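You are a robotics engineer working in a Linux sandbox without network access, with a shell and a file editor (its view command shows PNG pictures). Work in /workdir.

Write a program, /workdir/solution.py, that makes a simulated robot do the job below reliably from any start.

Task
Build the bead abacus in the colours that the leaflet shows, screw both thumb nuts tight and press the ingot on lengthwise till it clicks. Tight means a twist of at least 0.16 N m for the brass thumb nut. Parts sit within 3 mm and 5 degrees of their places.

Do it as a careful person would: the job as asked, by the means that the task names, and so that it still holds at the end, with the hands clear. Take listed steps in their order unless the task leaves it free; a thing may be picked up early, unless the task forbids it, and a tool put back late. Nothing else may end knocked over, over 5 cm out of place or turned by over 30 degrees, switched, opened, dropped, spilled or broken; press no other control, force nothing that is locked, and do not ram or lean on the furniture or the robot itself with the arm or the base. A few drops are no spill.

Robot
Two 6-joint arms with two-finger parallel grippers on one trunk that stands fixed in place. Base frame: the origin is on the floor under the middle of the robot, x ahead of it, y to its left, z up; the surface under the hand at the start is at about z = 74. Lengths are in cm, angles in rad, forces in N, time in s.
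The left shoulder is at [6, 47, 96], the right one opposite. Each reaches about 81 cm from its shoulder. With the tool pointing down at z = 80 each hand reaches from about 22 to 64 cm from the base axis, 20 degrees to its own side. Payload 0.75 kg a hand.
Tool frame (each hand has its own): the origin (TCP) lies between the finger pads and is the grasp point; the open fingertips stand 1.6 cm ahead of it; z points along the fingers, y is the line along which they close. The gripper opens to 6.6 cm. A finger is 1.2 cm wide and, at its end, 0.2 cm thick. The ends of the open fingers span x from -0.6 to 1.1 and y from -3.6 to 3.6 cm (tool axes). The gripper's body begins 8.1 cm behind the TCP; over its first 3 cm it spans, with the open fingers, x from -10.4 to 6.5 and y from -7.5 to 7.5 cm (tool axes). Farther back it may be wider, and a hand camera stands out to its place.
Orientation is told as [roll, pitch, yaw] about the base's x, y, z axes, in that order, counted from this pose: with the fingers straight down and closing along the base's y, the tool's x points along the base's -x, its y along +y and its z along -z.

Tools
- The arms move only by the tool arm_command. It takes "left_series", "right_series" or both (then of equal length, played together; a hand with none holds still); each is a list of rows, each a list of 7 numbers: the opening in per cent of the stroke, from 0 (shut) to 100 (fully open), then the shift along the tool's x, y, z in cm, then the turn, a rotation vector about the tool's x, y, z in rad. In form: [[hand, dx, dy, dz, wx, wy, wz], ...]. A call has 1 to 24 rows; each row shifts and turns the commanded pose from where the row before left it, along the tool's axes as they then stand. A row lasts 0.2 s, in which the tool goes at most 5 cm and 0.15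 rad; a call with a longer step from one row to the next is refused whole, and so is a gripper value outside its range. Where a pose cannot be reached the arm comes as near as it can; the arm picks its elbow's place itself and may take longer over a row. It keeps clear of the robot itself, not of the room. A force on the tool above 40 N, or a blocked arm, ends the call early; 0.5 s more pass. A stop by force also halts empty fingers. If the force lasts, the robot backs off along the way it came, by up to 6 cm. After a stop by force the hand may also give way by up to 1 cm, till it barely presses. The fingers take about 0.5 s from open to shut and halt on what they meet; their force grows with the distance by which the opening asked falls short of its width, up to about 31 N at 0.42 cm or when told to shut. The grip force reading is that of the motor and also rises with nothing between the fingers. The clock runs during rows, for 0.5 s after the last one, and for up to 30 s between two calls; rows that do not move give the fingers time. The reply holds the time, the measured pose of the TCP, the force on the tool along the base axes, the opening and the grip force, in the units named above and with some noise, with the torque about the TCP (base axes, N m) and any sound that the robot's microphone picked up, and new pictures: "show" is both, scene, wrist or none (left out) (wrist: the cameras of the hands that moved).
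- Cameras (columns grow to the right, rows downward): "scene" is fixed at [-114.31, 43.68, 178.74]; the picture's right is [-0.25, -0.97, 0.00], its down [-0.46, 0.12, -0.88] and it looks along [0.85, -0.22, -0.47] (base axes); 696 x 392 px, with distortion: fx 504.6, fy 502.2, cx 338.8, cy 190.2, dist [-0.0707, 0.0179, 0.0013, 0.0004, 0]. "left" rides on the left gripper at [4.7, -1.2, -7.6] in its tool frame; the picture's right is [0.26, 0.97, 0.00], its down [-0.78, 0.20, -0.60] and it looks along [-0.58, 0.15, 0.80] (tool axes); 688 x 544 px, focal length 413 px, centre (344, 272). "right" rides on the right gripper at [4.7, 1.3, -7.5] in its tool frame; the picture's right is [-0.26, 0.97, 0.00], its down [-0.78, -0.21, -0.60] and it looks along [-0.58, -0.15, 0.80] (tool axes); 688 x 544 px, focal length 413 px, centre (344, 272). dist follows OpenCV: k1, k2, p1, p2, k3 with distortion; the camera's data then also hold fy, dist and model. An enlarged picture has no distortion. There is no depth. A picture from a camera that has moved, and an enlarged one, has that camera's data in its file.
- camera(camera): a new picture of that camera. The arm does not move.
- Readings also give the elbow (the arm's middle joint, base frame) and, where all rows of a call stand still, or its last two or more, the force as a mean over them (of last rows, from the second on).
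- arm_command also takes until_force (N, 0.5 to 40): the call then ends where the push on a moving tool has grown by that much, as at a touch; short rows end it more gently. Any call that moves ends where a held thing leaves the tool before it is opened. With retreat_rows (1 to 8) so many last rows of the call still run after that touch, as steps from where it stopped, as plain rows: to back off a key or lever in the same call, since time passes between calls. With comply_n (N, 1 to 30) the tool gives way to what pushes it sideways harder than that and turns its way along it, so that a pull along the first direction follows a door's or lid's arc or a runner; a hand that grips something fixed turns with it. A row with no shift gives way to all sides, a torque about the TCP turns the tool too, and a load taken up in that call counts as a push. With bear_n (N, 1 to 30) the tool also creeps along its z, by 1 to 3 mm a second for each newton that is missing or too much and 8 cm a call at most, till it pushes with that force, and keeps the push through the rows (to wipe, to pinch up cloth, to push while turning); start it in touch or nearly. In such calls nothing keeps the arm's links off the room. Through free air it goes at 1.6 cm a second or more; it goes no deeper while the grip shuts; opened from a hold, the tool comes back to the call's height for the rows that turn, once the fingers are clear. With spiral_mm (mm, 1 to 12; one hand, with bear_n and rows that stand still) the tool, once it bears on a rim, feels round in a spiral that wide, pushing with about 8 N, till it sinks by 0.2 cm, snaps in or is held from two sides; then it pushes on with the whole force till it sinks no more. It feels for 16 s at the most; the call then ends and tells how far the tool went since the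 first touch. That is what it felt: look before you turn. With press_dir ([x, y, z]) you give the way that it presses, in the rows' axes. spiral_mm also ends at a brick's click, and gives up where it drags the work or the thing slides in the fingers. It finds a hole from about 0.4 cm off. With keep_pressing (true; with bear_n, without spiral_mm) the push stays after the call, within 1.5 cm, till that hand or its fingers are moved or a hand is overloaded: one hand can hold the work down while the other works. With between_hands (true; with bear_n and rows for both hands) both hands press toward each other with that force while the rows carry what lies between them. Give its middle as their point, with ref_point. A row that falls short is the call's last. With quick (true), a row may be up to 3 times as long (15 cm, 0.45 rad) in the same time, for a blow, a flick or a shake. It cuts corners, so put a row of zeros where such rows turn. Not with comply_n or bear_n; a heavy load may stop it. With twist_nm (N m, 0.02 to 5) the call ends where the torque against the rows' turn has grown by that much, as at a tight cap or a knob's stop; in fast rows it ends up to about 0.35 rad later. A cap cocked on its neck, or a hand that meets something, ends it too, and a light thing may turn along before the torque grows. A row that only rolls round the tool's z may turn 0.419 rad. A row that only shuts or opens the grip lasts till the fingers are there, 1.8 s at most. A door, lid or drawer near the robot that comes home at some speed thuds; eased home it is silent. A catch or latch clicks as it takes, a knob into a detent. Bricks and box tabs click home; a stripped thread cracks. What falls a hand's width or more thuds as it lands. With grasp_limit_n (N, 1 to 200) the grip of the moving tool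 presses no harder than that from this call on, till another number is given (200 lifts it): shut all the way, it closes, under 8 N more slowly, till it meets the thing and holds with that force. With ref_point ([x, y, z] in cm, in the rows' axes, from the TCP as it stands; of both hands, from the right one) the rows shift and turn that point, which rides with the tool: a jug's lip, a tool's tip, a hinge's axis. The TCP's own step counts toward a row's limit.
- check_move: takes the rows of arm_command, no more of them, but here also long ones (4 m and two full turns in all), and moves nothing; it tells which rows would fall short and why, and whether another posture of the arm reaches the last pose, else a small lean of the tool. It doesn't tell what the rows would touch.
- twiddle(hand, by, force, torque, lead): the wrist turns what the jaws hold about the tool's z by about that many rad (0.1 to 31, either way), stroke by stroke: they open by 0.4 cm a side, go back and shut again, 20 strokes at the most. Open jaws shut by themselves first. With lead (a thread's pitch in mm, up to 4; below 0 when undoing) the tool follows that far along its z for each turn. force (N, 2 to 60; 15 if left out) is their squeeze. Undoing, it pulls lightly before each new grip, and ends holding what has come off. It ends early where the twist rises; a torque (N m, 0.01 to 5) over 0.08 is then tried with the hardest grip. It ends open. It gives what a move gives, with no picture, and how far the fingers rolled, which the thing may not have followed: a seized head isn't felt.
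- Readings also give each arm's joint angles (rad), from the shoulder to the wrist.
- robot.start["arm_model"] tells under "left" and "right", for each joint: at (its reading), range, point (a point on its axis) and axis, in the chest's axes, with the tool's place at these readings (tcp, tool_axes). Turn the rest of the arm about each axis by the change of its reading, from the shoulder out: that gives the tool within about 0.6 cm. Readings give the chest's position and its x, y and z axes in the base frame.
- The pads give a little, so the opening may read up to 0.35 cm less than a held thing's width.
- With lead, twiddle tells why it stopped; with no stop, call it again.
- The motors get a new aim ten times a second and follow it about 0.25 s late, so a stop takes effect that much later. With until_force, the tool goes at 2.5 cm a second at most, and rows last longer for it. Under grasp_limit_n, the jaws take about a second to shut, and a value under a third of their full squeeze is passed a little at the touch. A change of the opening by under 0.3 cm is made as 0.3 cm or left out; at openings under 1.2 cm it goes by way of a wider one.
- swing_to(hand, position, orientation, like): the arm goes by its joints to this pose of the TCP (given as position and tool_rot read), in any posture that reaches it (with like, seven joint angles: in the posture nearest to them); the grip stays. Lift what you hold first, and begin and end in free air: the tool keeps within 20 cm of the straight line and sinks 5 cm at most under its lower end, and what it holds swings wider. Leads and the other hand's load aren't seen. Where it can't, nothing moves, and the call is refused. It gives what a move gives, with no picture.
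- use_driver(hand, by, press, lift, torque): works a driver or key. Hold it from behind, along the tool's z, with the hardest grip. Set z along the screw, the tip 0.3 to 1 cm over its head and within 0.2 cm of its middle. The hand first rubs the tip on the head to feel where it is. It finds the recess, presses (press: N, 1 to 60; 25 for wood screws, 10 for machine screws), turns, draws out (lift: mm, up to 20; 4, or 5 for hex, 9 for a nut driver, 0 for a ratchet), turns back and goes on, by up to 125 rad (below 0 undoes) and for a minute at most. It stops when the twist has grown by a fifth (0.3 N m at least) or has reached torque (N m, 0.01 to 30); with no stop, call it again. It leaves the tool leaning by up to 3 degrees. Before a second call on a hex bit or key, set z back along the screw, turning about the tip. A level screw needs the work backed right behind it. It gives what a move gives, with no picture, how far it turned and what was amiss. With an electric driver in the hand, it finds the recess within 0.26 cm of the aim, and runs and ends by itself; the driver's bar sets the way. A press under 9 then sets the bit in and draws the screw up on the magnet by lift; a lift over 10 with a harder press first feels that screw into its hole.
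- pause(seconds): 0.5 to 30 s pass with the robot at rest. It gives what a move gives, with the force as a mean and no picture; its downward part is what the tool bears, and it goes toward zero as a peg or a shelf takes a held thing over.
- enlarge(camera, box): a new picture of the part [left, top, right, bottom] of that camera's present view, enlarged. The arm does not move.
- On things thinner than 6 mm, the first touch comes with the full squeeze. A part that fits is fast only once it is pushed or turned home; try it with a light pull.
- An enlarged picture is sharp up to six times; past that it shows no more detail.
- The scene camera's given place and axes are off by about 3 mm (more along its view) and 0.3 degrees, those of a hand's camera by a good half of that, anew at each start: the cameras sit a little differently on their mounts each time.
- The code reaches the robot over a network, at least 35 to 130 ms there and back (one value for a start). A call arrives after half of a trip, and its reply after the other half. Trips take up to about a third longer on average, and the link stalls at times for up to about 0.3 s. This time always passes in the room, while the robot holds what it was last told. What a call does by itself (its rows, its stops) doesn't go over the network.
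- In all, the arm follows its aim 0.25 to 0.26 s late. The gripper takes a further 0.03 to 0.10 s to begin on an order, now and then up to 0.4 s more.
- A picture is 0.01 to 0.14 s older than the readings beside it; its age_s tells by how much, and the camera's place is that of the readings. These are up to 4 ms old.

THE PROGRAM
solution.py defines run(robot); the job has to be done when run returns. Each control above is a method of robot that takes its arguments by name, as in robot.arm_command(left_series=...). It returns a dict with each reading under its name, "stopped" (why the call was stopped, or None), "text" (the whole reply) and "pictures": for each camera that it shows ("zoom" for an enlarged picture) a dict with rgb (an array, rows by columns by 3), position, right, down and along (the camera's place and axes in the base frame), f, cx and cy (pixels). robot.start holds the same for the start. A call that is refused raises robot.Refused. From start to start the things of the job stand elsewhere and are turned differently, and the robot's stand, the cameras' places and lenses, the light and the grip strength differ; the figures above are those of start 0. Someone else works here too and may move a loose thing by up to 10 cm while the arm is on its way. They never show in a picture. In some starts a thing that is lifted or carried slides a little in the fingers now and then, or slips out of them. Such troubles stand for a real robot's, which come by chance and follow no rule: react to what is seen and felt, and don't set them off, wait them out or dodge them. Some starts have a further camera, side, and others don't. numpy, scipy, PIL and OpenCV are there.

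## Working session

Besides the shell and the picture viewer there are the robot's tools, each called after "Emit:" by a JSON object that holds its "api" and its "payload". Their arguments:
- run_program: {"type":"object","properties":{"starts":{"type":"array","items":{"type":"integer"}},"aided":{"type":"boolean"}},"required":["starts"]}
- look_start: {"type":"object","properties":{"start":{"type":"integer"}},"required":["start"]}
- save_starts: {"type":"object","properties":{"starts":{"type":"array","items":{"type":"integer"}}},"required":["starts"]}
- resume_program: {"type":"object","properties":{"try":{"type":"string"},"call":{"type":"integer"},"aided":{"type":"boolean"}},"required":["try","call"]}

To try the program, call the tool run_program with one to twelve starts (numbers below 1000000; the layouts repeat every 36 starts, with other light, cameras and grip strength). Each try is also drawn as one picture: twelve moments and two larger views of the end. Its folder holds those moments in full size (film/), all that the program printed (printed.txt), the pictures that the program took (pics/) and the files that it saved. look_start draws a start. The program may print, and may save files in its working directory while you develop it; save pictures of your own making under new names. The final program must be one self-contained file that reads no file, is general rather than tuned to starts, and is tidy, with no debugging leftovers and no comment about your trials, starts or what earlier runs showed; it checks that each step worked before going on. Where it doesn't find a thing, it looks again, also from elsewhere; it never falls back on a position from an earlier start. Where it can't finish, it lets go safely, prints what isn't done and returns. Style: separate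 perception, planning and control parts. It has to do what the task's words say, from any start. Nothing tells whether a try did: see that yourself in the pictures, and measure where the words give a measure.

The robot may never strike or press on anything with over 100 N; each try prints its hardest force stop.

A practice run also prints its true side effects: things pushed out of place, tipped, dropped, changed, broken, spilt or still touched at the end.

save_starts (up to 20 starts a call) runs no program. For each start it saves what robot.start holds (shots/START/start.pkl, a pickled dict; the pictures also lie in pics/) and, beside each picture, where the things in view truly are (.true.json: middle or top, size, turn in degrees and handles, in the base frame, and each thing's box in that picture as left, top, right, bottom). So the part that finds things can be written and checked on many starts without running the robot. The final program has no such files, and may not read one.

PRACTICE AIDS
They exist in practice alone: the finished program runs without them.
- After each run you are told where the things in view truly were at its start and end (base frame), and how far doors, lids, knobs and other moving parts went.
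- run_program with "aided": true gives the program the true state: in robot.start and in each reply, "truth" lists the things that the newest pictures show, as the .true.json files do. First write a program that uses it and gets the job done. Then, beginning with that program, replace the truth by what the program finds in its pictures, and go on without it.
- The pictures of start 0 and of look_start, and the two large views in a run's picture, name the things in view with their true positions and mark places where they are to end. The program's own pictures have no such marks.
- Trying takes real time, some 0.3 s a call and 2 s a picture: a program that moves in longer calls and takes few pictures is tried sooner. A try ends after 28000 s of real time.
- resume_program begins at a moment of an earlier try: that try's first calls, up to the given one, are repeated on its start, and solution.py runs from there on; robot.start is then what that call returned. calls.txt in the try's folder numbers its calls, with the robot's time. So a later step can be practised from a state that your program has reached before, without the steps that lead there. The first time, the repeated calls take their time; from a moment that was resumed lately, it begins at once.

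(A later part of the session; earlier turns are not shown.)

```bash
cd /workdir && cat src/a_head.py src/g_planning.py
```

```text
"""Builds the bead abacus with two soft arms and their hand cameras.

Lengths are in cm, angles in rad, forces in N. The file has five parts: geometry,
the kit's shapes, perception, planning, control; the job itself comes last.
"""
from collections import Counter
from contextlib import contextmanager, suppress
from dataclasses import dataclass, field
from functools import cached_property
from itertools import islice, product

import cv2
import numpy as np
from numpy.linalg import inv, norm
from scipy import ndimage
from scipy.spatial import ConvexHull
from scipy.spatial.transform import Rotation

rad = np.radians
# ---------------------------------------------------------------- planning: room to move


def hand_balls(sign, opening):
    """Balls (x, y, z, radius) that enclose a hand with a little to spare, in its tool frame."""
    balls = [(x, y, -9.3, 2.2) for x in (-1.9, 1.9) for y in np.linspace(-6.1, 6.1, 6)]
    balls += [(5.3, -1.3 * sign, -8.4, 2.2), (4.0, 0, -11.5, 2.6)]
    balls += [(x, 0, -12.6, 3.5) for x in (-9, -6, -3)] + [(0, 0, z, 4.2) for z in (-13.5, -17, -20)]
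    for z in (1.3, 0.6, -0.3, -1.4, -2.8, -4.4, -6.2):
        half_width, half_thick = 0.7 + 0.28 * (1.6 - z), 0.12 + 0.17 * (1.6 - z)
        balls += [(i * (half_width - half_thick), j * (opening / 2 + half_thick), z, half_thick + 0.15)
                  for i in (-1, 0, 1) for j in (-1, 1)]
    return np.array(balls)


def part_balls(kind, held):
    """The same for a part with the pose `held` in the tool frame."""
    length, width, height = SIZE[kind]
    radius = min(width / 2, 1.5)
    centres = grid(*(np.linspace(radius - size / 2, size / 2 - radius, int(size / 2))
                     for size in (length, width)), [height / 2])
    if kind == "foot":
        centres = np.vstack([centres, grid(RODS + POSTS, [0], [5, 8, 11, 14, 16.5])])
    return np.insert(apply(held, centres), 3, radius, axis=1)


def forearm_points(elbow, wrist):
    return wrist[..., None, :] + np.linspace(0.15, 0.75, 4)[:, None] * (elbow - wrist)[..., None, :]


def swept_rings(model, q):
    """The room, with some to spare, of an arm whose upright hand turns: (centre, reach, radius)."""
    elbow, wrist, tool = model.links(q)
    rings = {(z, round(np.hypot(x, y), 1), radius) for x, y, z, radius in hand_balls(1, 4.0)}
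    return ([(tool[:3, 3] - z * UP, reach, radius + 1.5) for z, reach, radius in rings]
            + [(point, 0.0, 5.5) for point in forearm_points(elbow, wrist)])


class Room:
    """What an arm has to keep clear of: upright prisms, rings, the leaflet and strange things."""
    OWN_BODY = [(upright(0, 0, 0), (34.6, 130, 83.5), 0.0),
                (upright(6, 47, 0), (17, 17, 100), 8.5), (upright(6, -47, 0), (17, 17, 100), 8.5)]

    def __init__(self, scene, without=None, foot=None, girth=0.0, rings=()):
        """`foot` puts the foot elsewhere; a `girth` boxes in all that is to be built on it."""
        self.scene, self.rings = scene, rings
        self.foot = foot = scene.foot.pose if foot is None else foot
        parts = [part for part in scene.parts if part is not without]
        self.prisms = list(self.OWN_BODY)
        if without is not scene.foot:
            parts += [Part("foot", foot)] + [Part(p.kind, foot @ p.pose) for p in scene.mounted]
            pins = [(x, 0.3, top) for x, top in PIN_TOP.items()]
            pins += [(x, *step) for x in POSTS for step in ((1.05, BEAM_SEAT), (0.62, RAIL_SEAT))]
            self.prisms += [(foot @ upright(x, 0, 0), (2 * radius, 2 * radius, top), radius)
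                            for x, radius, top in pins]
        if girth:
            self.prisms.append((foot, (2 * POSTS[1] + girth + 1, girth, PIN_TOP[0]), 0.0))
        self.prisms += [(part.pose, SIZE[part.kind], corner_of(part.kind)) for part in parts]

    def clearance(self, model, q, balls, over_table=False):
        """The least gap, up to 3 cm, that the hand and forearm leave at each row of angles."""
        elbow, wrist, tool = model.links(q)
        points = np.concatenate([apply(tool, balls[:, :3]), forearm_points(elbow, wrist)], 1)
        radii = np.append(balls[:, 3], [4.0] * 4)
        gap = (apply(inv(self.scene.leaflet), points) @ LEAFLET.planes[:, :3].T
               + LEAFLET.planes[:, 3]).max(-1) - 0.7
        height = points[..., 2] - self.scene.table
        cells = Plan.cell(points[..., :2])
        for top, distance in self.scene.to_clutter.items():
            gap = np.minimum(gap, np.hypot(distance[cells], np.maximum(height - top, 0)))
        if over_table:
            gap = np.minimum(gap, height)
        for centre, reach, radius in self.rings:
            aside = np.maximum(norm(points[..., :2] - centre[:2], axis=-1) - reach, 0)
            gap = np.minimum(gap, np.hypot(aside, points[..., 2] - centre[2]) - radius)
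        for T, size, corner in self.prisms:
            above = points[..., 2] - T[2, 3] - size[2]
            near = above < radii + 3
            aside = outline_gap(points[near][:, :2], T, size, corner)
            gap[near] = np.minimum(gap[near], np.hypot(np.maximum(aside, 0), np.maximum(above[near], 0)))
        return np.minimum((gap - radii).min(1), 3.0)

    def strain(self, model, tools, balls, want=1.2):
        """A cost for each series of tool poses: endless if one is out of reach or collides.

        A series that begins where something has gone wrong before costs more.
        """
        q = model.inverse(tools)
        cost = np.full(tools.shape[:-3], np.inf)
        usable = model.comfortable(q).all(-1)
        if usable.any():
            q = q[usable]
            gap = self.clearance(model, q.reshape(-1, 6), balls).reshape(q.shape[:2]).min(1)
            awkward = ((q[..., 3] / 0.8) ** 2 + (q[..., 5] / 2.6) ** 4
                       + 10 * np.maximum(0.95 - q[..., 2], 0) ** 2
                       + 5 * np.maximum(0.7 - q[..., 4], 0) ** 2).max(1)
            cost[usable] = np.where(gap > 0, awkward + 4 * np.maximum(1 - gap / want, 0) ** 2, np.inf)
        for miss in self.scene.misses:
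            off = inv(miss) @ tools[..., 0, :, :]
            cost += 4 * ((norm(off[..., :3, 3], axis=-1) < 2) & (off[..., 0, 0] > 0.8))
        return cost

    def route(self, model, start, goal, balls):
        """The shortest clear way by a few via points, as joint angles; None if there is none."""
        def drawn_back(q, heights, pulls):
            T = model.forward(q)
            inward = np.append((model.shoulder - T[:3, 3])[:2], 0)
            shifts = [UP * (z - T[2, 3]) + inward / norm(inward) * pull
                      for z, pull in product(heights, pulls) if z > T[2, 3] + 1]
            found = model.inverse(shifted(T, np.reshape(shifts, (-1, 3))))
            return [[via] for via in found if model.comfortable(via) and abs(via[5] - q[5]) < 1]

        def raised(q):
            """The shoulder alone lifts the hand, which leans it but is never out of reach."""
            return [[q - lift * np.eye(6)[1]] for lift in (0.15, 0.3, 0.45, 0.6)]

        def length(way):
            return sum(np.abs((b - a) * [50, 50, 35, 25, 25, 15]).max() + 4 for a, b in zip(way, way[1:]))

        def is_clear(a, b, spare):
            """Near its ends a way may be as narrow as these are; elsewhere it has room to spare."""
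            key = a.tobytes() + b.tobytes()
            if key not in known:
                q = np.linspace(a, b, int(length([a, b]) / 1.5))
                known[key] = model.forward(q)[:, :3, 3], self.clearance(model, q, balls, True)
            places, gaps = known[key]
            allowed = [gap - 0.3 + spare * norm(places - end, axis=1) / 13 for gap, end in ends]
            return (gaps >= np.minimum(np.minimum(*allowed), spare)).all()

        both = np.array([start, goal])
        ends = list(zip(self.clearance(model, both, balls, True), model.forward(both)[:, :3, 3]))
        heights, known = self.scene.table + np.array([8, 14, 21, 25, 30]), {}
        first, last = ([[]] + drawn_back(q, heights, (0, 5, 12)) for q in both)
        middle = [[]] + drawn_back((start + goal) / 2, heights[2:], (0, 10, 20))
        choices = (first, middle, last), (first + raised(start), middle, last + raised(goal))
        for spare, vias in product((2.0, 1.2, 0.6), choices):
            for way in sorted(([start, *a, *b, *c, goal] for a, b, c in product(*vias)), key=length):
                if all(is_clear(a, b, spare) for a, b in zip(way, way[1:])):
                    return way[1:]
        return None


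# ---------------------------------------------------------------- planning: grasps and moves

TURNS = rad(np.arange(0, 360, 15))
LOOK_BACK = 6.0                 # how far the hand stands back from a part to look at it
LIFT = 4.0                      # how far a part is lifted straight up
GIRTH, SAFE_GIRTH = 3.0, 4.2    # the abacus's thickness, and that with room for a misplaced foot
PAD_MIDDLE = 0.3                # along the tool's x; round things are held most surely there
STROKE = (-2.8, 2.6)            # the wrist's roll at the start and the end of a stroke on a nut


def steps_for(rows):
    """The building steps, each a list of slots: parts with their poses in the foot's frame."""
    heights = [FOOT_SIZE[2] + 1.6 * level for level in range(4)] + [BEAM_SEAT + SIZE["beam"][2]]
    *lower, upper = ([Part(colour, upright(x, 0, z)) for colour, x in zip(row, RODS)]
                     for row, z in zip(rows, heights))
    return [*lower, [Part("beam", upright(0, 0, BEAM_SEAT))], upper,
            [Part("rail", upright(0, 0, RAIL_SEAT))],
            [Part("nut", upright(x, 0, RAIL_TOP)) for x in POSTS],
            [Part("ingot", upright(0, 0, RAIL_TOP))]]


def grip_width(kind):
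    return 0.56 if kind == "foot" else SIZE[kind][1] - 0.1


def opening_for(kind):
    """How far the fingers open to go round a part."""
    return grip_width(kind) + (1.5 if kind in ROUND else 1.9)


def grasps(kind, tilts, offsets=(0,), skews=(0,), across=0.0):
    """Ways to hold a part: its poses in the tool frame as it lies and once gripped, and costs.

    The grip is `offsets` along the part from its middle, and `across` the pads from the tool's axis.
    """
    height, tips = {"nut": (0.9, 0.45), "ingot": (1.5, 0.75), "foot": (15.6, 14.5)}.get(kind, (0.9, 0.3))
    tilt, offset, skew = grid(rad(tilts), offsets, rad(skews)).T
    along = 1.6 + (tips - height + 0.6 * np.abs(np.sin(tilt)) - across * np.sin(tilt)) / np.cos(tilt)
    on_pads = pose(np.outer(along, [0, 0, 1]) + [across, 0, 0])
    lying, gripped = (on_pads @ inv(pose(np.outer(offset, [1, 0, 0]) + UP * height, tool_axes(yaw, tilt)))
                      for yaw in (skew, skew * (kind not in BARS)))
    liked = rad(15) if kind in COLOURS else 0.0
    askew = (skew != 0) & (kind != "foot")
    return lying, gripped, ((tilt - liked) / 0.5) ** 2 + (offset / 4) ** 2 + 5.0 * askew


def holds(kind, for_fitting):
    """The grasps for a job. Just to move a part, the hand may lean more and grip it off its middle."""
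    if for_fitting and kind in COLOURS:
        return grasps(kind, (-15, 0, 10, 20, 30), across=PAD_MIDDLE)
    if for_fitting:
        return grasps(kind, (0, 10) if kind == "rail" else (0,))
    return grasps(kind, (-35, -25, -15, 0, 10, 20, 28, 35, 42, 50),
                  (-7.5, -4, 0, 4, 7.5) if kind in BARS else (0,),
                  (0,) if kind in ROUND else range(0, 180, 15) if kind == "foot" else (-18, 0, 18),
                  across=PAD_MIDDLE * (kind in SMALL))


def tool_poses(kind, T, held):
    """The tool's poses with a part at T: by hold, and by the turns that leave the part alike."""
    turns = TURNS if kind in ROUND else np.array([0, np.pi])
    return T @ pose(R=about(2, turns)) @ inv(held)[:, None]


def backed_off(tool, distance):
    return shifted(tool, -distance * tool[..., :3, 2])


def tip_of(slot):
    """The height in the foot of the first pin that a part meets on the way to this slot."""
    return PIN_TOP[slot.pose[0, 3]]


def release_height(slot):
    """The height in the foot at which a part's underside is when it is left to itself."""
    return tip_of(slot) - 1.4 if slot.kind in COLOURS else slot.pose[2, 3] + 0.2


def over_pin(slot, foot, height, tool, held):
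    """The tool pose, turned like `tool`, that has the held part at this height on the slot's pin."""
    yaw = yaw_of(inv(foot) @ tool @ held)
    yaw -= 0.0 if slot.kind in ROUND else wrap(yaw, np.pi)
    return foot @ upright(slot.pose[0, 3], 0, height, yaw) @ inv(held)


def cheapest(tools, cost):
    """For each hold the best turn: its tool pose and its cost."""
    best = cost.argmin(1)
    return tools[np.arange(len(best)), best], cost.min(1)


def picks(arm, part, held, room):
    """For each hold the tool pose in which to pick a part up or set it down, and its cost."""
    tools = tool_poses(part.kind, part.pose, held)
    way = [backed_off(tools, d) for d in (0, 1.5, 3.5, LOOK_BACK)] + [shifted(tools, LIFT * UP)]
    balls = hand_balls(arm.sign, opening_for(part.kind))
    return cheapest(tools, room.strain(arm.model, np.stack(way, -3), balls))


def fittings(arm, slot, held, room):
    """For each hold the tool pose with the part's underside at its pin's tip, and its cost.

    For a nut the camera should see the abacus from the side, and the wrist have room to turn.
    """
    tools = tool_poses(slot.kind, room.foot @ upright(slot.pose[0, 3], 0, tip_of(slot)), held)
    way = [shifted(tools, UP * dz) for dz in (0, 3.5, release_height(slot) - tip_of(slot))]
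    balls = hand_balls(arm.sign, grip_width(slot.kind) + 0.8)
    cost = room.strain(arm.model, np.stack(way, -3), balls, want=0.7)
    if slot.kind == "nut":
        rolled = np.nan_to_num(arm.model.inverse(tools)[..., 5] * arm.model.signs[5])
        cost += 8 * (tools[..., :3, 0] @ room.foot[:3, 0]) ** 2 + 10 * np.maximum(rolled - 0.8, 0) ** 2
    return cheapest(tools, cost)


def steadying(arm, room):
    """The tool pose in which to hold the rail's end, clear of the other hand's rings, and its cost."""
    held = grasps("rail", (-40, -33, -26, -19, 19, 26, 33, 40), (-8.5, 8.5))[0]
    tools, cost = picks(arm, Part("rail", room.foot @ upright(0, 0, RAIL_SEAT)), held, room)
    return tools[cost.argmin()], cost.min()


@dataclass
class Task:
    """Pick a part with this tool pose, then fit it in `slot`, or let go at `drop` to have it at `goal`."""
    cost: float
    arm: object
    part: Part
    tool: np.ndarray
    slot: Part = None
    drop: np.ndarray = None
    goal: np.ndarray = None


def cheapest_task(tasks):
    return min((task for task in tasks if task.cost < np.inf), key=lambda task: task.cost, default=None)


class Planner:
    """Decides which arm takes which part next, and where it puts it."""

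    def __init__(self, arms, scene, slots):
        self.arms, self.scene = arms, scene
        self.slots = [slot for slot in slots if slot not in scene.mounted]

    def fittings(self, arm, slot, foot):
        """An arm's tool poses and costs for a slot; for a nut, the other has to steady the abacus."""
        held, _, cost = holds(slot.kind, for_fitting=True)
        tools, end = fittings(arm, slot, held, Room(self.scene, foot=foot))
        if slot.kind == "nut" and end[0] < np.inf:
            rings = swept_rings(arm.model, arm.model.inverse(shifted(tools[0], -0.5 * UP)))
            end += steadying(arm.partner, Room(self.scene, foot=foot, rings=rings))[1]
        return tools, cost + end

    def plan_fitting(self, slots, parts, foot, busy=None, girth=0.0):
        """The easiest way to put one of the parts straight into one of the slots."""
        tasks = []
        for arm, kind in product(self.arms, dict.fromkeys(part.kind for part in parts)):
            held = holds(kind, for_fitting=True)[0]
            ends = [(slot, self.fittings(arm, slot, foot)[1]) for slot in slots if slot.kind == kind]
            for part in (part for part in parts if ends and part.kind == kind):
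                tools, start = picks(arm, part, held, Room(self.scene, part, foot, girth))
                for slot, end in ends:
                    total = start + end + 2.0 * (arm is not busy)
                    tasks.append(Task(total.min(), arm, part, tools[total.argmin()], slot))
        return cheapest_task(tasks)

    def plan_regrip(self, slot, seen):
        """How to grip a part that stands on its pin with the pose `seen`, but isn't fastened."""
        part, tasks = Part(slot.kind, self.scene.foot.pose @ seen), []
        for arm in self.arms:
            (tool,), (cost,) = self.fittings(arm, slot, self.scene.foot.pose)
            tasks.append(Task(cost, arm, part, shifted(tool, UP * (seen[2, 3] - tip_of(slot))), slot))
        return cheapest_task(tasks)

    def plan_carry(self, part, goals, is_useful=lambda goal: True):
        """A way to carry a part to one of the first goals that are any use."""
        lying, gripped, cost = holds(part.kind, for_fitting=False)
        room = Room(self.scene, without=part)
        starts = {arm: picks(arm, part, lying, Room(self.scene) if part.kind == "foot" else room)
                  for arm in self.arms}
        tasks = []
        for goal in goals:
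            for arm, (tools, start) in starts.items():
                usable = np.flatnonzero(start < np.inf)
                if len(usable) and norm(goal[:2, 3] - arm.model.shoulder[:2]) < 74:
                    drops, end = picks(arm, Part(part.kind, goal), gripped[usable], room)
                    total = (cost + start)[usable] + end
                    best = total.argmin()
                    if total[best] < np.inf and is_useful(goal):
                        tasks.append(Task(total[best], arm, part, tools[usable[best]],
                                          drop=drops[best], goal=goal))
            if len(tasks) >= 8:
                break
        return cheapest_task(tasks)

    def fitters(self, slot, foot):
        """The arms that can fill a slot with the foot at this pose, each with its cost per hold."""
        costs = {arm: self.fittings(arm, slot, foot)[1] for arm in self.arms}
        return {arm: cost for arm, cost in costs.items() if cost.min() < np.inf}

    def spots(self, part, arms, foot, away_from=()):
        """Free poses on the table within easy reach of one of the arms, nearest first."""
        scene = self.scene
        yaws = [0.0] if part.kind in ROUND else TURNS[:12:2]
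        x, y, yaw = grid(np.arange(24, 56, 2.0), np.arange(-50, 51, 2.0), yaws).T
        poses = pose(np.stack([x, y, np.full_like(x, scene.table)], 1), about(2, yaw))
        points = apply(poses, np.insert(Part(part.kind, np.eye(4)).outline, 2, 0, axis=1))
        xy = points[..., :2]
        reach = np.min([norm(poses[:, :2, 3] - arm.model.shoulder[:2], axis=1) for arm in arms], 0)
        gaps = [other.gap(xy) - 2.0 for other in scene.parts if other is not part]
        gaps += [other.gap(xy) - 6.0 for other in away_from]
        if part is not scene.foot:
            gaps += [Part("foot", T).gap(xy) - 4.0 for T in (foot, scene.foot.pose)]
        gaps += [distance[Plan.cell(xy)] - 3.0 for distance in (scene.to_edge, *scene.to_clutter.values())]
        gaps += [-apply(inv(scene.leaflet), points)[..., 1] - 5.0]
        way = norm(poses[:, :2, 3] - part.xy, axis=1)
        free = (np.min(gaps, (0, 2)) > 0) & (reach > 27) & (reach < 57) & (way > 2)
        return poses[free][(way + 0.8 * np.abs(reach - 42))[free].argsort()][:300]

    def plan_nearer(self, part, slots, foot, away_from=()):
        """A carry after which the part can go straight into one of the slots."""
        ends = {}
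        for slot in (slot for slot in slots if slot.kind == part.kind):
            for arm, cost in self.fitters(slot, foot).items():
                ends[arm] = np.minimum(cost, ends.get(arm, np.inf))
        if not ends:
            return None
        held, room = holds(part.kind, for_fitting=True)[0], Room(self.scene, part, foot, SAFE_GIRTH + 0.6)

        def is_useful(goal):
            return any((picks(arm, Part(part.kind, goal), held, room)[1] + cost).min() < cost.min() + 4
                       for arm, cost in ends.items())

        return self.plan_carry(part, self.spots(part, ends, foot, away_from), is_useful)

    def plan_supply(self, slots, busy):
        """Fit a part if one lies right; else bring one to where it does, or make room round one."""
        foot, parts = self.scene.foot.pose, self.scene.parts
        wanted = [part for part in parts if any(part.kind == slot.kind for slot in slots)]
        task = self.plan_fitting(slots, wanted, foot, busy)
        for part in wanted:
            task = task or self.plan_nearer(part, slots, foot)
        for part, other in product(wanted, parts):
            if other is not part and other.gap(part.outline).min() < 4:
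                task = task or self.plan_nearer(other, self.slots, foot, away_from=[part])
        return task

    def serves(self, site):
        """Whether with the foot there either arm can fill each slot, and one at least those on top."""
        kinds = {(slot.kind not in COLOURS and slot.kind, slot.pose[0, 3]): slot for slot in self.slots}
        return all(len(self.fitters(slot, site)) > (slot.kind not in FASTENED) for slot in kinds.values())

    def in_the_way(self, site):
        """The parts that lie on a site, or so near that the foot would box them in."""
        gaps = {part: Part("foot", site).gap(part.outline).min() for part in self.scene.parts}
        margin, girth = (-np.inf, GIRTH) if site is self.scene.foot.pose else (1.5, SAFE_GIRTH)
        return [part for part in sorted(gaps, key=gaps.get) if gaps[part] < margin
                or gaps[part] < 10 and not self.plan_fitting(self.slots, [part], site, girth=girth)]

    def sites(self):
        """Poses for the foot between the arms, first those where little has to be cleared away."""
        scene = self.scene

        def cost(site):
            foot = Part("foot", site)
            crowd = sum(np.clip(1.3 - foot.gap(part.outline).min() / 5, 0, 1) for part in scene.parts)
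            return crowd + ((site[0, 3] - 29) / 3) ** 2 + (site[1, 3] / 2.5) ** 2

        def is_free(site):
            cells = Plan.cell(Part("foot", site).outline)
            return min(scene.to_edge[cells].min() - 2, scene.to_clutter[3.0][cells].min() - 1) > 0

        sites = [upright(x, y, scene.table, yaw)
                 for x, y, yaw in grid(np.arange(27, 39), [-2, 0, 2], rad([80, 90, 100]))]
        return filter(self.serves, [scene.foot.pose, *sorted(filter(is_free, sites), key=cost)])

    def plan_siting(self):
        """The next carry on the way to having the foot at a good site; None if there is none to do."""
        foot, stuck = self.scene.foot, []
        for site in islice(self.sites(), 10):
            blocking = self.in_the_way(site)
            if not blocking and site is foot.pose:
                return None
            tasks = ((self.plan_nearer(part, self.slots, site) for part in blocking) if blocking
                     else [self.plan_carry(foot, [site])])
            if task := next(filter(None, tasks), None):
                return task
            stuck = stuck or [Part("foot", site), *blocking]
        return self.plan_carry(foot, self.spots(foot, self.arms, foot.pose, stuck))

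    def next_task(self, step, busy):
        """What to do next for the slots of this step; None if nothing can be done."""
        slots = [slot for slot in step if slot in self.slots]
        if self.scene.mounted:
            return self.plan_supply(slots, busy) or self.plan_siting()
        return self.plan_siting() or self.plan_supply(slots, busy)


# ---------------------------------------------------------------- planning: where to look from

ROUND_OF_VIEWS = [(29, 16, 106, -8, -19, 6), (33, 38, 108, 19, -25, 34), (55, 30, 113, 106, -40, 15),
                  (51, 45, 104, -75, -25, 25), (37, 39, 111, -105, -27, 1), (24, 36, 108, -72, -22, 0)]
PARKED = (30, 45, 104, -30, 0, 0)


def station(arm, x, y, z, heading, tilt, roll):
    """A tool pose of the left arm, given in cm and degrees, or its mirror image for the right."""
    return pose([x, arm.sign * y, z], tool_axes(*rad([arm.sign * heading, tilt, arm.sign * roll])))


def round_of_views(arm, count):
    """Poses that show the table on this arm's side; each further round looks from elsewhere."""
    change = [(0, 0, 0, 0, 0, 0), (1, -5, 1, 12, 4, -15), (-1, 3, 1, -12, 2, 20)][count % 3]
    tools = np.array([station(arm, *np.add(place, change)) for place in ROUND_OF_VIEWS])
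    return tools[arm.model.comfortable(arm.model.inverse(tools))]


def shown(arm, tools, marks, in_hand):
    """For each tool pose, which marks are in the picture and not behind the shapes in the hand."""
    local = apply(inv(tools), marks).reshape(-1, 3)
    lens = Camera(arm.first_picture, arm.mount)
    visible = lens.inside(lens.project(local), 15) & ~lens.hidden(local, in_hand, margin=0.3)
    return visible.reshape(len(tools), -1)


def plan_look(arms, scene, marks, facings, distances, bodies, tried):
    """An arm and its pose to see marks from about one of the directions, past the given bodies.

    It keeps away from the camera places that have been `tried`.
    """
    R = tool_axes(*grid(TURNS, rad(np.arange(-30, 61, 15)), rad([-45, 0, 45])).T)
    options = []
    for (rank, arm), distance in product(enumerate(arms), distances):
        sight = [-1.5, 0, 12] - arm.mount[:3, 3]
        sight = R @ sight / norm(sight)
        eyes = marks.mean(0) - distance * sight
        tools = pose(eyes - R @ arm.mount[:3, 3], R)
        visible = shown(arm, tools, marks, [(finger_shape(FULL_OPENING), np.eye(4))])
        cost = (Room(scene).strain(arm.model, tools[:, None], hand_balls(arm.sign, FULL_OPENING), want=3)
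                + (np.arccos((-sight @ np.transpose(facings)).max(1) * 0.999) / 0.5) ** 2 + 1.5 * rank
                + sum(6 * np.exp(-(norm(eyes - eye, axis=1) / 12) ** 2) for eye in tried)
                + np.where(tools[:, 2, 3] < scene.table + 12, np.inf, 0))
        for k in (cost - 10 * visible.mean(1)).argsort()[:20]:
            clear = ~Camera(arm.first_picture, tools[k] @ arm.mount).hidden(marks, bodies)
            options.append((cost[k] - 10 * (visible[k] & clear).mean(), arm, tools[k]))
    cost, arm, tool = min(options, key=lambda option: option[0])
    return (arm, tool) if cost < np.inf else None


def plan_sighting(arm, scene, slot, tool, held, tried):
    """A pose above the pins, turned like `tool`, in which they show past the held part."""
    shifts = grid([-4, -2, 0, 2], [-5, -3.5, -2, 0, 2, 3.5, 5], [2.0, 3.5, 5.0, 7.0])
    level = about(2, yaw_of(tool))
    tools = shifted(tool, shifts @ level.T + UP * (max(PIN_TOP.values()) - tip_of(slot)))
    marks = np.array([[x, 0, top - depth] for depth in (0, 2, 6) for x, top in PIN_TOP.items()])
    worth = np.repeat([2.0, 0.7, 0.7], len(PIN_TOP)) * (1 + 2 * (marks[:, 0] == slot.pose[0, 3]))
    marks = apply(scene.foot.pose, marks)
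    in_hand = [(finger_shape(grip_width(slot.kind)), np.eye(4)), (SHAPES[slot.kind], held)]
    cost = (Room(scene).strain(arm.model, tools[:, None], hand_balls(arm.sign, grip_width(slot.kind)))
            + 0.5 * norm(shifts, axis=1) - shown(arm, tools, marks, in_hand) @ worth
            + sum(4 * np.exp(-(norm(tools[:, :3, 3] - T[:3, 3], axis=1) / 2) ** 2) for T in tried))
    return tools[cost.argmin()] if cost.min() < np.inf else None
```

```bash
cd /workdir && cat src/h_arm.py
```

```text
# ---------------------------------------------------------------- control: one arm


class Setback(Exception):
    """A step did not go as it should; it may be tried again after a fresh look."""


class Lost(Setback):
    """A part has slipped out of the fingers."""


class Resisted(Setback):
    """A turn has ended at the twist that was asked for."""


class Arm:
    """Drives one arm by its joints, allowing for their offsets, sag and friction."""
    PLAY = np.array([0.0055, 0.0113, 0.0072, 0.003, 0.001, 0.0055])     # half the friction band
    LEARNING = np.array([0.4, 0.6, 0.4, 0.3, 0.3, 0.3])
    STIFFNESS = np.array([130.0, 260.0, 230.0, 60.0, 80.0, 15.0])       # N m per rad
    SAG = 1e-4 * np.array([[0, 6.7, 0, 0, 0, 0], [0, 2.7, 3.2, 0, 0, 0], [0, 1.3, 1.7, 0, 3.0, 0]])
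    ROW_SHIFT, ROW_TURN = 4.4, 0.135

    def __init__(self, robot, side):
        self.robot, self.side, self.partner = robot, side, None
        self.sign = 1 if side == "left" else -1
        self.model = Kinematics(robot.start, side)
        self.reply = robot.start
        self.offsets = np.zeros(6)          # true joint angles minus their readings
        self.lift, self.levellings = 0.0, 0  # how much higher than these tell the hand is in close work
        self.bias = np.zeros(6)             # how far they trail beyond sag and friction
        self.command = self._command_for(self.q)
        self.opening = FULL_OPENING
        self.first_picture = robot.start["pictures"][side]
        self.told_mount = inv(self.told_pose) @ camera_frame(self.first_picture)
        self.mount = self.told_mount        # the camera in the tool frame
        self.sounds = ""

    # readings

    @property
    def told_pose(self):
        R = Rotation.from_euler("xyz", self.reply[self.side + "_tool_rot"]).as_matrix()
        return pose(self.reply[self.side + "_position"], R @ DOWN)

    @property
    def reading(self):
        listed = np.array(self.reply[self.side + "_joint angles"])[Kinematics.JOINTS]
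        return self._joints_at(self.told_pose, listed)

    def _joints_at(self, T, about_these):
        exact = self.model.inverse(T)
        return exact if np.all(np.abs(exact - about_these) < 0.05) else about_these

    @property
    def q(self):
        return self.reading + self.offsets

    @property
    def pose(self):
        return shifted(self.model.forward(self.q), self.lift * UP)

    @property
    def width(self):
        return self.reply[self.side + "_gripper_width"]

    @property
    def push(self):
        """How hard the tool is pushed upward."""
        return self.reply.get(self.side + "_mean force", self.reply[self.side + "_wrist_force"])[2]

    def snapshot(self):
        """A picture from this hand with the joint readings that belong to it."""
        picture = self.robot.camera(camera=self.side)["pictures"][self.side]
        return picture, self._joints_at(camera_frame(picture) @ inv(self.told_mount), self.reading)

    def view_of(self, picture, readings, lift=0.0):
        tool = shifted(self.model.forward(readings + self.offsets), lift * UP)
        return View(picture, tool @ self.mount, [(finger_shape(self.width), tool)])

    def view(self):
        return self.view_of(*self.snapshot(), self.lift)

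    def level(self, excess):
        """Corrects the hand's height after a look in which things seemed by `excess` too high."""
        self.levellings += 1
        self.lift -= excess / min(self.levellings + 0.4, 5.0)

    # commands

    def _call(self, name, **arguments):
        try:
            self.reply = getattr(self.robot, name)(**arguments)
        except self.robot.Refused as refusal:
            raise Setback(f"a move of the {self.side} arm was refused: {refusal}") from None
        self.sounds += "".join(line for line in self.reply["text"].splitlines()
                               if line.startswith("heard"))
        stop = self.reply["stopped"]
        if stop:
            self.command = self._command_for(self.q)
            if "left the tool" in stop:
                raise Lost(f"a part slipped out of the {self.side} hand")
            raise (Resisted if "torque grew" in stop else Setback)(f"the {self.side} arm was {stop}")

    def _send(self, steps, **options):
        """Plays rows of [shift, turn]."""
        percent = float(np.clip(100 * self.opening / FULL_OPENING, 0, 100))
        rows = [[percent, *map(float, step)] for step in steps]
        for first in range(0, len(rows), 24):
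            self._call("arm_command", **{self.side + "_series": rows[first:first + 24]}, **options)

    def _rows(self, commands):
        """The shifts and turns that lead from each of these joint commands to the next."""
        T = self.model.forward(commands)
        step = inv(T[:-1]) @ T[1:]
        return np.hstack([step[:, :3, 3], rotation_vector(step[:, :3, :3])])

    def _steps(self, start, end, speed):
        """Rows that take the commanded joints evenly from start to end, easing in and out."""
        def between(shares):
            return self._rows(start + np.outer(shares, end - start))

        probe = between(np.linspace(0, 1, 17))
        rows = 16 / speed * max(norm(probe[:, :3], axis=1).max() / self.ROW_SHIFT,
                                norm(probe[:, 3:], axis=1).max() / self.ROW_TURN)
        sizes = [1.0] if rows < 0.4 else [0.5, *[1.0] * int(np.ceil(max(rows - 1.3, 0))), 0.55, 0.25]
        return list(between(np.append(0, np.cumsum(sizes)) / np.sum(sizes)))

    def _drive(self, commands, speed, rest=1):
        steps = []
        for command in commands:
            steps += self._steps(self.command, command, speed)
            self.command = command
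        self._send(steps + [np.zeros(6)] * rest)

    def _command_for(self, q, way=0):
        """The command that brings the joints to q when they come from the given directions."""
        elbow, wrist, tool = self.model.links(q)
        outward = about(2, q[0] * self.model.signs[0])[:, 0]
        levers = np.diff([self.model.shoulder, elbow, wrist, tool[:3, 3]], axis=0) @ outward
        return q - self.offsets - levers @ self.SAG + self.bias + self.PLAY * way

    def follow(self, path, speed=1.0, free=True):
        """Goes through joint angles in turn. In free air it learns how far the arm trails."""
        previous, command, commands = self.q, self.command, []
        for q in path:
            way = np.sign(q - previous) * (np.abs(q - previous) > 0.0015)
            command = np.where(way != 0, self._command_for(q, way), command)
            commands.append(command)
            before, previous = previous, q
        self._drive(commands, speed)
        if free:
            moved = (self.q - before) * way > 0.001
            self.bias = self.bias + np.where(moved, self.LEARNING * np.clip(q - self.q, -0.015, 0.015),
                                             0.002 * way)

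    def joints_for(self, tool):
        q = self.model.inverse(shifted(tool, -self.lift * UP))
        if not np.all((q - self.offsets > self.model.low) & (q - self.offsets < self.model.high)):
            raise Setback(f"a pose is out of the {self.side} arm's reach")
        return q

    def move(self, tool, speed=0.5, free=True):
        """A short, nearly straight move."""
        self.follow([self.joints_for(tool)], speed, free)

    def swing(self, tool):
        """A move by the robot's own planner, which also puts the command beyond doubt."""
        command = self._command_for(self.joints_for(tool))
        T = self.model.forward(command)
        self._call("swing_to", hand=self.side, position=T[:3, 3].tolist(),
                   orientation=Rotation.from_matrix(T[:3, :3] @ DOWN).as_euler("xyz").tolist(),
                   like=np.insert(command, 2, 0.0).tolist())
        self.command = command

    def aim(self, goal, point, tolerance, sinking=False):
        """Sets a point of the tool over its place in the goal pose, and the tool's yaw as well.

        Only the wrist moves, whose joints stick least. With `sinking` it allows for the
        sideways drift of `sink`. Returns how far off the point stays.
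        """
        for tries_left in range(8, -1, -1):
            J = self.model.jacobian(self.q, point)
            miss = apply(goal, point) - apply(self.pose, point)
            miss = miss[:2] - sinking * J[:2, 1] / J[2, 1] * miss[2]
            turn = rotation_vector(goal[:3, :3] @ self.pose[:3, :3].T)[2]
            off = np.hypot(norm(miss), tolerance[0] / tolerance[1] * turn)
            if off < tolerance[0] or not tries_left:
                return off
            step = np.clip(np.linalg.solve(J[[0, 1, 5], 3:], [*miss, turn]), -0.1, 0.1)
            self.follow([self.q + np.append([0, 0, 0], step)])

    def sink(self, depth, point=(0, 0, 0)):
        """Lowers a point of the tool by the shoulder alone, so that no other joint can stray.

        Returns by how much it fell short.
        """
        step, goal = -depth / self.model.jacobian(self.q, point)[2, 1], self.pose[2, 3] - depth
        self.follow([self.q + step * np.eye(6)[1]], speed=0.15, free=False)
        return self.pose[2, 3] - goal

    def press(self, force, over):
        """Presses down by `force` more, and steers the TCP back over the given place."""
        J = self.model.jacobian(self.q)
        steer = np.linalg.solve(J, [*(over - self.pose[:2, 3]), 0, 0, 0, 0])
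        self._drive([self.command - force * J[2] / 100 / self.STIFFNESS + 0.7 * steer], 0.15, rest=2)

    def relax(self):
        """Stops pushing and twisting: the command goes to where the arm is."""
        resting = self._command_for(self.q)
        strained = np.abs(self.command - resting) > self.PLAY + 0.006
        if strained.any():
            self._drive([np.where(strained, resting, self.command)], 0.3, rest=0)

    def roll(self, angle, per_row):
        """Turns the tool about its z axis."""
        rows = int(abs(angle) / per_row) + 1
        self.command = self.command + np.eye(6)[5] * self.model.signs * angle
        self._send([[0, 0, 0, 0, 0, angle / rows]] * rows + [np.zeros(6)])

    def twist_up(self, torque, point):
        """Half a turn about a point of the tool, or less. Returns whether the twist rose to `torque`."""
        change = np.outer(np.arange(24) * self.ROW_TURN, np.eye(6)[5] * self.model.signs)
        stray = (self.model.forward(self.q + change) - self.pose)[:, :2] @ np.append(point, 1)
        change[:, 3:5] = -stray @ inv(self.model.jacobian(self.q, point)[:2, 3:5]).T
        rows, self.command = self._rows(self.command + change), self.command + change[-1]
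        try:
            self._send([*rows, np.zeros(6)], twist_nm=torque)
        except Resisted:
            return True
        return False

    @property
    def rolled(self):
        """How far the wrist is turned about the tool's z axis from the middle of its range."""
        return self.reading[5] * self.model.signs[5]

    def grip(self, opening):
        self.opening = opening
        self._send([np.zeros(6)] * 2)
```

```bash
cd /workdir && cat src/i_hand.py
```

```text
# ---------------------------------------------------------------- control: handling the parts

TIGHT = 0.16            # N m, the least twist on a nut
PITCH = 0.1             # of the studs' thread
THREAD = 0.6            # how far a nut goes down its stud till it meets the rail
SNAP_FORCE = 28.0       # N, the hardest push on the ingot


class Hand:
    """What one arm does with the parts. Every action checks its outcome or raises a Setback."""

    def __init__(self, arm, scene, rings=()):
        self.arm, self.scene = arm, scene
        self.rings = rings          # the room that the other arm takes, if it isn't parked
        self.held = None            # the part in the fingers, with its pose in the tool frame

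    def travel(self, tool):
        arm, scene = self.arm, self.scene
        balls = hand_balls(arm.sign, max(arm.opening, arm.width))
        if self.held:
            balls = np.vstack([balls, part_balls(self.held.kind, self.held.pose)])
        heavy = self.held is not None and self.held.kind == "foot"
        room = Room(scene, without=scene.foot if heavy else None, rings=self.rings)
        way = room.route(arm.model, arm.q, arm.joints_for(tool), balls)
        if way is None:
            raise Setback(f"the {arm.side} arm has no clear way")
        arm.follow(way, speed=0.35 if heavy else 0.8 if self.held else 1.0)

    def park(self):
        self.arm.opening = FULL_OPENING
        self.travel(station(self.arm, *PARKED))

    def rise(self, height, speed=0.3):
        self.arm.move(shifted(self.arm.pose, UP * height), speed)

    def settle(self, tool, point, heights):
        """Brings a point of the tool near its place, within the given heights above it."""
        for _ in range(4):
            self.arm.move(tool, speed=0.25)
            miss = apply(self.arm.pose, point) - apply(tool, point)
            if norm(miss[:2]) < 0.45 and heights[0] < miss[2] < heights[1]:
                return
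            if miss[2] > 0.8:
                break
        if norm(miss) > 0.7:
            raise Setback(f"the {self.arm.side} hand doesn't get to where it should")

    def close_on(self, kind):
        self.arm.grip(0.0)
        if abs(self.arm.width - grip_width(kind)) > 0.35:
            raise Setback(f"the fingers didn't close on the {kind}")

    def let_go(self, room=0.8):
        self.arm.relax()
        self.arm.grip(min(self.arm.width + room, FULL_OPENING))
        self.held = None

    # picking up and setting down

    def perform(self, task):
        """Carries out a task; if it fails with the part in hand, puts that back first."""
        unladen, origin = self.arm.bias, None
        try:
            origin = self.pick(task.part, task.tool)
            self.rise(LIFT, speed=0.2)
            if task.slot:
                self.fit(task.slot)
            else:
                self.set_down(task.drop, unladen)
                task.part.pose = task.goal
                self.scene.parts += [task.part] * (task.part is not self.scene.foot)
        except Lost:
            raise
        except Setback:
            if origin is None:
                self.scene.misses.append(task.tool)
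            elif self.held and self.arm.width > 0.3:
                self.rise(2.0)
                self.set_down(origin, unladen)
            raise

    def refasten(self, task):
        """Grips a part that already stands on its pin, and fastens it."""
        self.pick(task.part, task.tool)
        self.finish(task.slot, self.scene.foot.pose, standing=task.part.pose)

    def look_at(self, part):
        """A part's exact pose, or None. The look also shows how high the hand truly is."""
        arm, scene = self.arm, self.scene
        if part is scene.foot:
            return locate_foot(arm.view(), scene, part.pose)
        shot = arm.snapshot()
        if (excess := excess_height(arm.view_of(*shot, arm.lift), scene, part)) is not None:
            arm.level(excess)
        return locate_part(arm.view_of(*shot, arm.lift), scene, part)

    def pick(self, part, tool):
        """Grips a part that a close look has confirmed; returns the tool's pose."""
        arm, scene = self.arm, self.scene
        held = inv(tool) @ part.pose
        arm.opening, arm.sounds = opening_for(part.kind), ""
        self.travel(backed_off(tool, LOOK_BACK))
        if (found := self.look_at(part)) is None:
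            raise Setback(f"the {part.kind} part isn't where it was")
        tool = upright(*found[:3, 3], yaw_of(found)) @ inv(held)
        arm.move(backed_off(tool, 2.2))
        self.settle(tool, (0, 0, 1), heights=(-0.4, 0.15))
        arm.aim(tool, (0, 0, 1), tolerance=(0.15, 0.03))
        self.close_on(part.kind)
        if part.kind in BARS:               # one that lies askew swings into line with the fingers
            grip = pose(apply(arm.pose, (0, 0, 1)))
            found = grip @ upright(0, 0, 0, wrap(yaw_of(tool) - yaw_of(found), np.pi)) @ inv(grip) @ found
        held = inv(arm.pose) @ found
        held[1, 3] = 0.0
        self.held = Part(part.kind, held)
        if part is not scene.foot:
            with suppress(Setback):         # the grip's width has confirmed it already
                self.measure_hold(arm.view())
        scene.parts = [other for other in scene.parts if other is not part]
        return arm.pose

    def set_down(self, tool, unladen):
        """The last bit goes by the command that suits an empty hand, so the table takes the load."""
        arm = self.arm
        self.travel(shifted(tool, LIFT * UP))
        arm.move(shifted(tool, 1.3 * UP), speed=0.2)
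        if self.held.kind == "foot":
            arm.bias = unladen
        arm.move(tool, speed=0.1, free=False)
        if arm.width < 0.3:
            raise Setback(f"the {self.held.kind} part was lost on the way")
        self.let_go(room=1.5)
        arm.move(backed_off(arm.pose, LOOK_BACK), speed=0.3)

    # putting parts on the pins

    def measure_hold(self, view):
        held = locate_held(view, self.arm.pose, self.held)
        if held is None:
            raise Setback(f"the {self.held.kind} part doesn't show between the fingers")
        self.held.pose = held

    def measure_foot(self, view, expected, reach):
        """The foot's pose in this view, past the held part."""
        held = (SHAPES[self.held.kind], self.arm.pose @ self.held.pose)
        foot = locate_foot(view, self.scene, expected, [held], reach)
        if foot is not None:
            self.scene.place_foot(foot)
        return foot

    def height_in(self, foot):
        """How high the held part's underside is in the foot."""
        return (inv(foot) @ self.arm.pose @ self.held.pose)[2, 3]

    def fit(self, slot):
        arm, scene, tried = self.arm, self.scene, []
        for _ in range(4):
            (tool,), (cost,) = fittings(arm, slot, self.held.pose[None], Room(scene))
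            sighting = plan_sighting(arm, scene, slot, tool, self.held.pose, tried)
            if cost == np.inf or sighting is None:
                break
            tried.append(sighting)
            self.travel(sighting)
            view = arm.view()
            self.measure_hold(view)
            foot = self.measure_foot(view, scene.foot.pose, reach=2)
            if foot is None and len(tried) > 1:
                raise Setback("the foot isn't where it was")
            if foot is not None and (foot := self.thread(slot, foot)) is not None:
                return self.finish(slot, foot)
            scene.misses.append(tool)
        raise Setback(f"the {slot.kind} part doesn't go on its pin")

    def thread(self, slot, foot):
        """Lowers the held part over its pin's tip. Returns the foot's pose, or None after a miss."""
        arm, tip = self.arm, tip_of(slot)

        def goal(height):
            return over_pin(slot, foot, height, arm.pose, self.held.pose)

        arm.move(goal(max(tip + 1.5, 18.3)))
        self.settle(goal(tip + 0.65), self.held.pose[:3, 3], heights=(-0.35, 0.5))
        view = arm.view()
        self.measure_hold(view)
        closer = self.measure_foot(view, foot, reach=0) if slot.kind in ROUND else None
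        foot = foot if closer is None else closer
        point = self.held.pose[:3, 3]
        arm.aim(goal(tip), point, tolerance=(0.08, 0.1 if slot.kind in ROUND else 0.012), sinking=True)
        depth, enough = {"nut": (0.6, None), "ingot": (0.8, 0.35)}.get(slot.kind, (1.0, 0.45))
        short = arm.sink(self.height_in(foot) - tip + depth, point)
        if slot.kind == "nut":
            threaded = self.start_nut(foot, touching=short > 0.2)
        else:
            self.measure_hold(arm.view())
            threaded = self.height_in(foot) < tip - enough
        if not threaded:
            self.rise(2.0)
        return foot if threaded else None

    def finish(self, slot, foot, standing=None):
        """Takes a threaded part home, fastens it if it is one to be fastened, and withdraws.

        `standing` is the pose of a part that was found on its pin, rather than just put there.
        """
        arm = self.arm
        if slot.kind == "nut":
            self.held = None
            gap = THREAD if standing is None else standing[2, 3] - self.scene.table - RAIL_TOP
            with Hand(arm.partner, self.scene, swept_rings(arm.model, arm.q)).steadying():
                self.screw((self.scene.table + foot[2, 3]) / 2 + RAIL_TOP, gap, counted=standing is None)
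        elif slot.kind == "ingot":
            self.snap(foot)
        elif slot.kind in BARS:
            self.slide_down(slot, foot)
        else:
            arm.sink(max(self.height_in(foot) - release_height(slot), 0.0))
        self.let_go()
        self.scene.mounted.append(slot)
        self.withdraw()

    def withdraw(self):
        """Straight up, till the fingertips are above the abacus."""
        height = self.scene.table + RAIL_TOP + 5.5 - self.arm.pose[2, 3]
        for _ in range(steps := int(np.ceil(height / 5))):
            self.rise(height / steps)

    def slide_down(self, slot, foot):
        seat, point = release_height(slot), self.held.pose[:3, 3]
        for _ in range(12):
            if self.height_in(foot) < seat + 0.25:
                return
            goal = over_pin(slot, foot, max(self.height_in(foot) - 1.2, seat), self.arm.pose, self.held.pose)
            self.arm.move(goal, speed=0.1, free=False)
            self.arm.aim(goal, point, tolerance=(0.15, 0.015))
        self.rise(tip_of(slot) - self.height_in(foot))
        raise Setback(f"the {slot.kind} sticks on the way down")

    def snap(self, foot):
        """Sets the threaded ingot lengthwise, and presses harder and harder till it clicks."""
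        arm = self.arm
        skew, self.held = wrap(yaw_of(inv(foot) @ arm.pose @ self.held.pose), np.pi), None
        if abs(skew) > 0.02:
            arm.roll(skew, per_row=0.1)
        for _ in range(3):
            over = arm.pose[:2, 3]
            for _ in range(12):
                arm.press(3.5, over)
                if "snap" in arm.sounds or "click" in arm.sounds:
                    print("The ingot has clicked.")
                    return
                if arm.push > SNAP_FORCE:
                    break
            self.let_go()                   # the fingers may have slid down on to the rail
            self.rise(0.5)
            self.close_on("ingot")
        raise Setback("the ingot doesn't click")

    # screwing

    def start_nut(self, foot, touching):
        """Gives the nut a first turn, and tries with a light pull whether its thread has caught."""
        arm = self.arm
        nut, self.held = self.held, None
        if not touching:
            arm.sink(0.5)
        arm.roll(0.7, per_row=0.15)
        seat = arm.pose[2, 3]
        arm.sink(-0.7)
        before, height = arm.view(), arm.pose[2, 3]
        for pull in (1.0, 1.2, 1.4, 1.6, 1.8):
            if arm.pose[2, 3] < height + 0.7:
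                arm.sink(-pull)
        caught = not stayed_put(before, arm.view(), self.scene.shape_of(self.scene.foot), foot,
                                (SHAPES["nut"], arm.pose @ nut.pose))
        for _ in range(2):
            if caught and arm.pose[2, 3] > seat + 0.15:
                arm.sink(arm.pose[2, 3] - seat + 0.3)
        self.held = nut
        return caught

    def release_nut(self):
        with suppress(Lost):
            self.arm.relax()
        self.arm.grip(opening_for("nut"))

    def take_nut(self, place, height, grip):
        """Winds the open hand back and grips the nut on its stud, at the tool's point `grip`.

        Two looks from opposite sides cancel the camera's errors.
        """
        arm, aside = self.arm, []

        def over_nut(point):
            return pose([*place, height + 1.05], tool_axes(yaw_of(arm.pose) + np.pi)) @ inv(pose(point))

        self.release_nut()
        arm.aim(over_nut((0, 0, 1)), (0, 0, 1), tolerance=(0.45, 0.2))
        for roll in (STROKE[0] + np.pi, STROKE[0]):
            arm.roll(roll - arm.rolled, per_row=0.38)
            if (seen := locate_nut(arm.view(), upright(*place, height))) is not None:
                aside.append(seen[:2, 3] - apply(arm.pose, (0, 0, 1))[:2])
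        if not aside:
            raise Setback("the nut doesn't show on its stud")
        place = apply(arm.pose, (0, 0, 1))[:2] + np.mean(aside, 0)
        tool = over_nut(grip)
        if lean_of(arm.pose) > 0.03 or abs(arm.pose[2, 3] - tool[2, 3]) > 0.15:
            self.settle(tool, grip, heights=(-0.15, 0.15))
        arm.aim(tool, grip, tolerance=(0.08, 0.2))
        self.close_on("nut")

    @contextmanager
    def steadying(self):
        """Holds the rail's free end, so that the abacus can't turn along with the other hand."""
        arm = self.arm
        tool, cost = steadying(arm, Room(self.scene, rings=self.rings))
        if cost == np.inf:
            raise Setback("the other hand can't get at the abacus")
        arm.opening = opening_for("rail") + 0.8
        self.travel(backed_off(tool, LOOK_BACK))
        if (foot := self.look_at(self.scene.foot)) is not None:
            grip = inv(self.scene.foot.pose) @ tool
            self.scene.place_foot(foot)
            tool = self.scene.foot.pose @ grip
        try:
            arm.move(backed_off(tool, 2.2))
            self.settle(tool, (0, 0, 1), heights=(-0.3, 0.25))
            arm.aim(tool, (0, 0, 1), tolerance=(0.2, 0.04))
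            self.close_on("rail")
            arm.relax()
            yield
        finally:
            arm.grip(opening_for("rail") + 0.8)
            arm.move(backed_off(tool, LOOK_BACK), speed=0.3)
            self.park()

    def screw(self, rail_top, gap, counted):
        """Turns the gripped nut down, stroke by stroke, till it is tight.

        It stands `gap` above the rail. If that is `counted` from the thread's start, the twist
        need not be watched before the last bit.
        """
        arm, margin, resisted, first_gap = self.arm, 0.05, False, gap
        place = apply(arm.pose, (0, 0, 1))[:2]
        for stroke in range(20):
            free_turn = counted * (2 * np.pi * gap / PITCH - 0.9)
            watched = free_turn < 0.3
            grip = (PAD_MIDDLE * watched, 0, 1)
            if stroke or watched:
                self.take_nut(place, rail_top + max(gap, 0.0), grip)
            place, start, resisted_before, resisted = apply(arm.pose, grip)[:2], arm.rolled, resisted, False
            with suppress(Lost):
                if watched:
                    resisted = arm.twist_up(TIGHT + margin, grip)
                else:
                    arm.roll(min(free_turn, STROKE[1] - start), per_row=0.25)
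            gap -= PITCH * (arm.rolled - start) / (2 * np.pi)
            if resisted and (resisted_before or counted and gap < 0):
                turns = (first_gap - gap) / PITCH
                print(f"A nut is tight at {TIGHT + margin:.3f} N m after {turns:.2f} turns.")
                return self.release_nut()
            if gap < -PITCH / 4 and not resisted:
                margin = max(0.7 * margin, 0.015)       # the fingers slip short of that twist
        raise Setback("the nut doesn't come tight")
```

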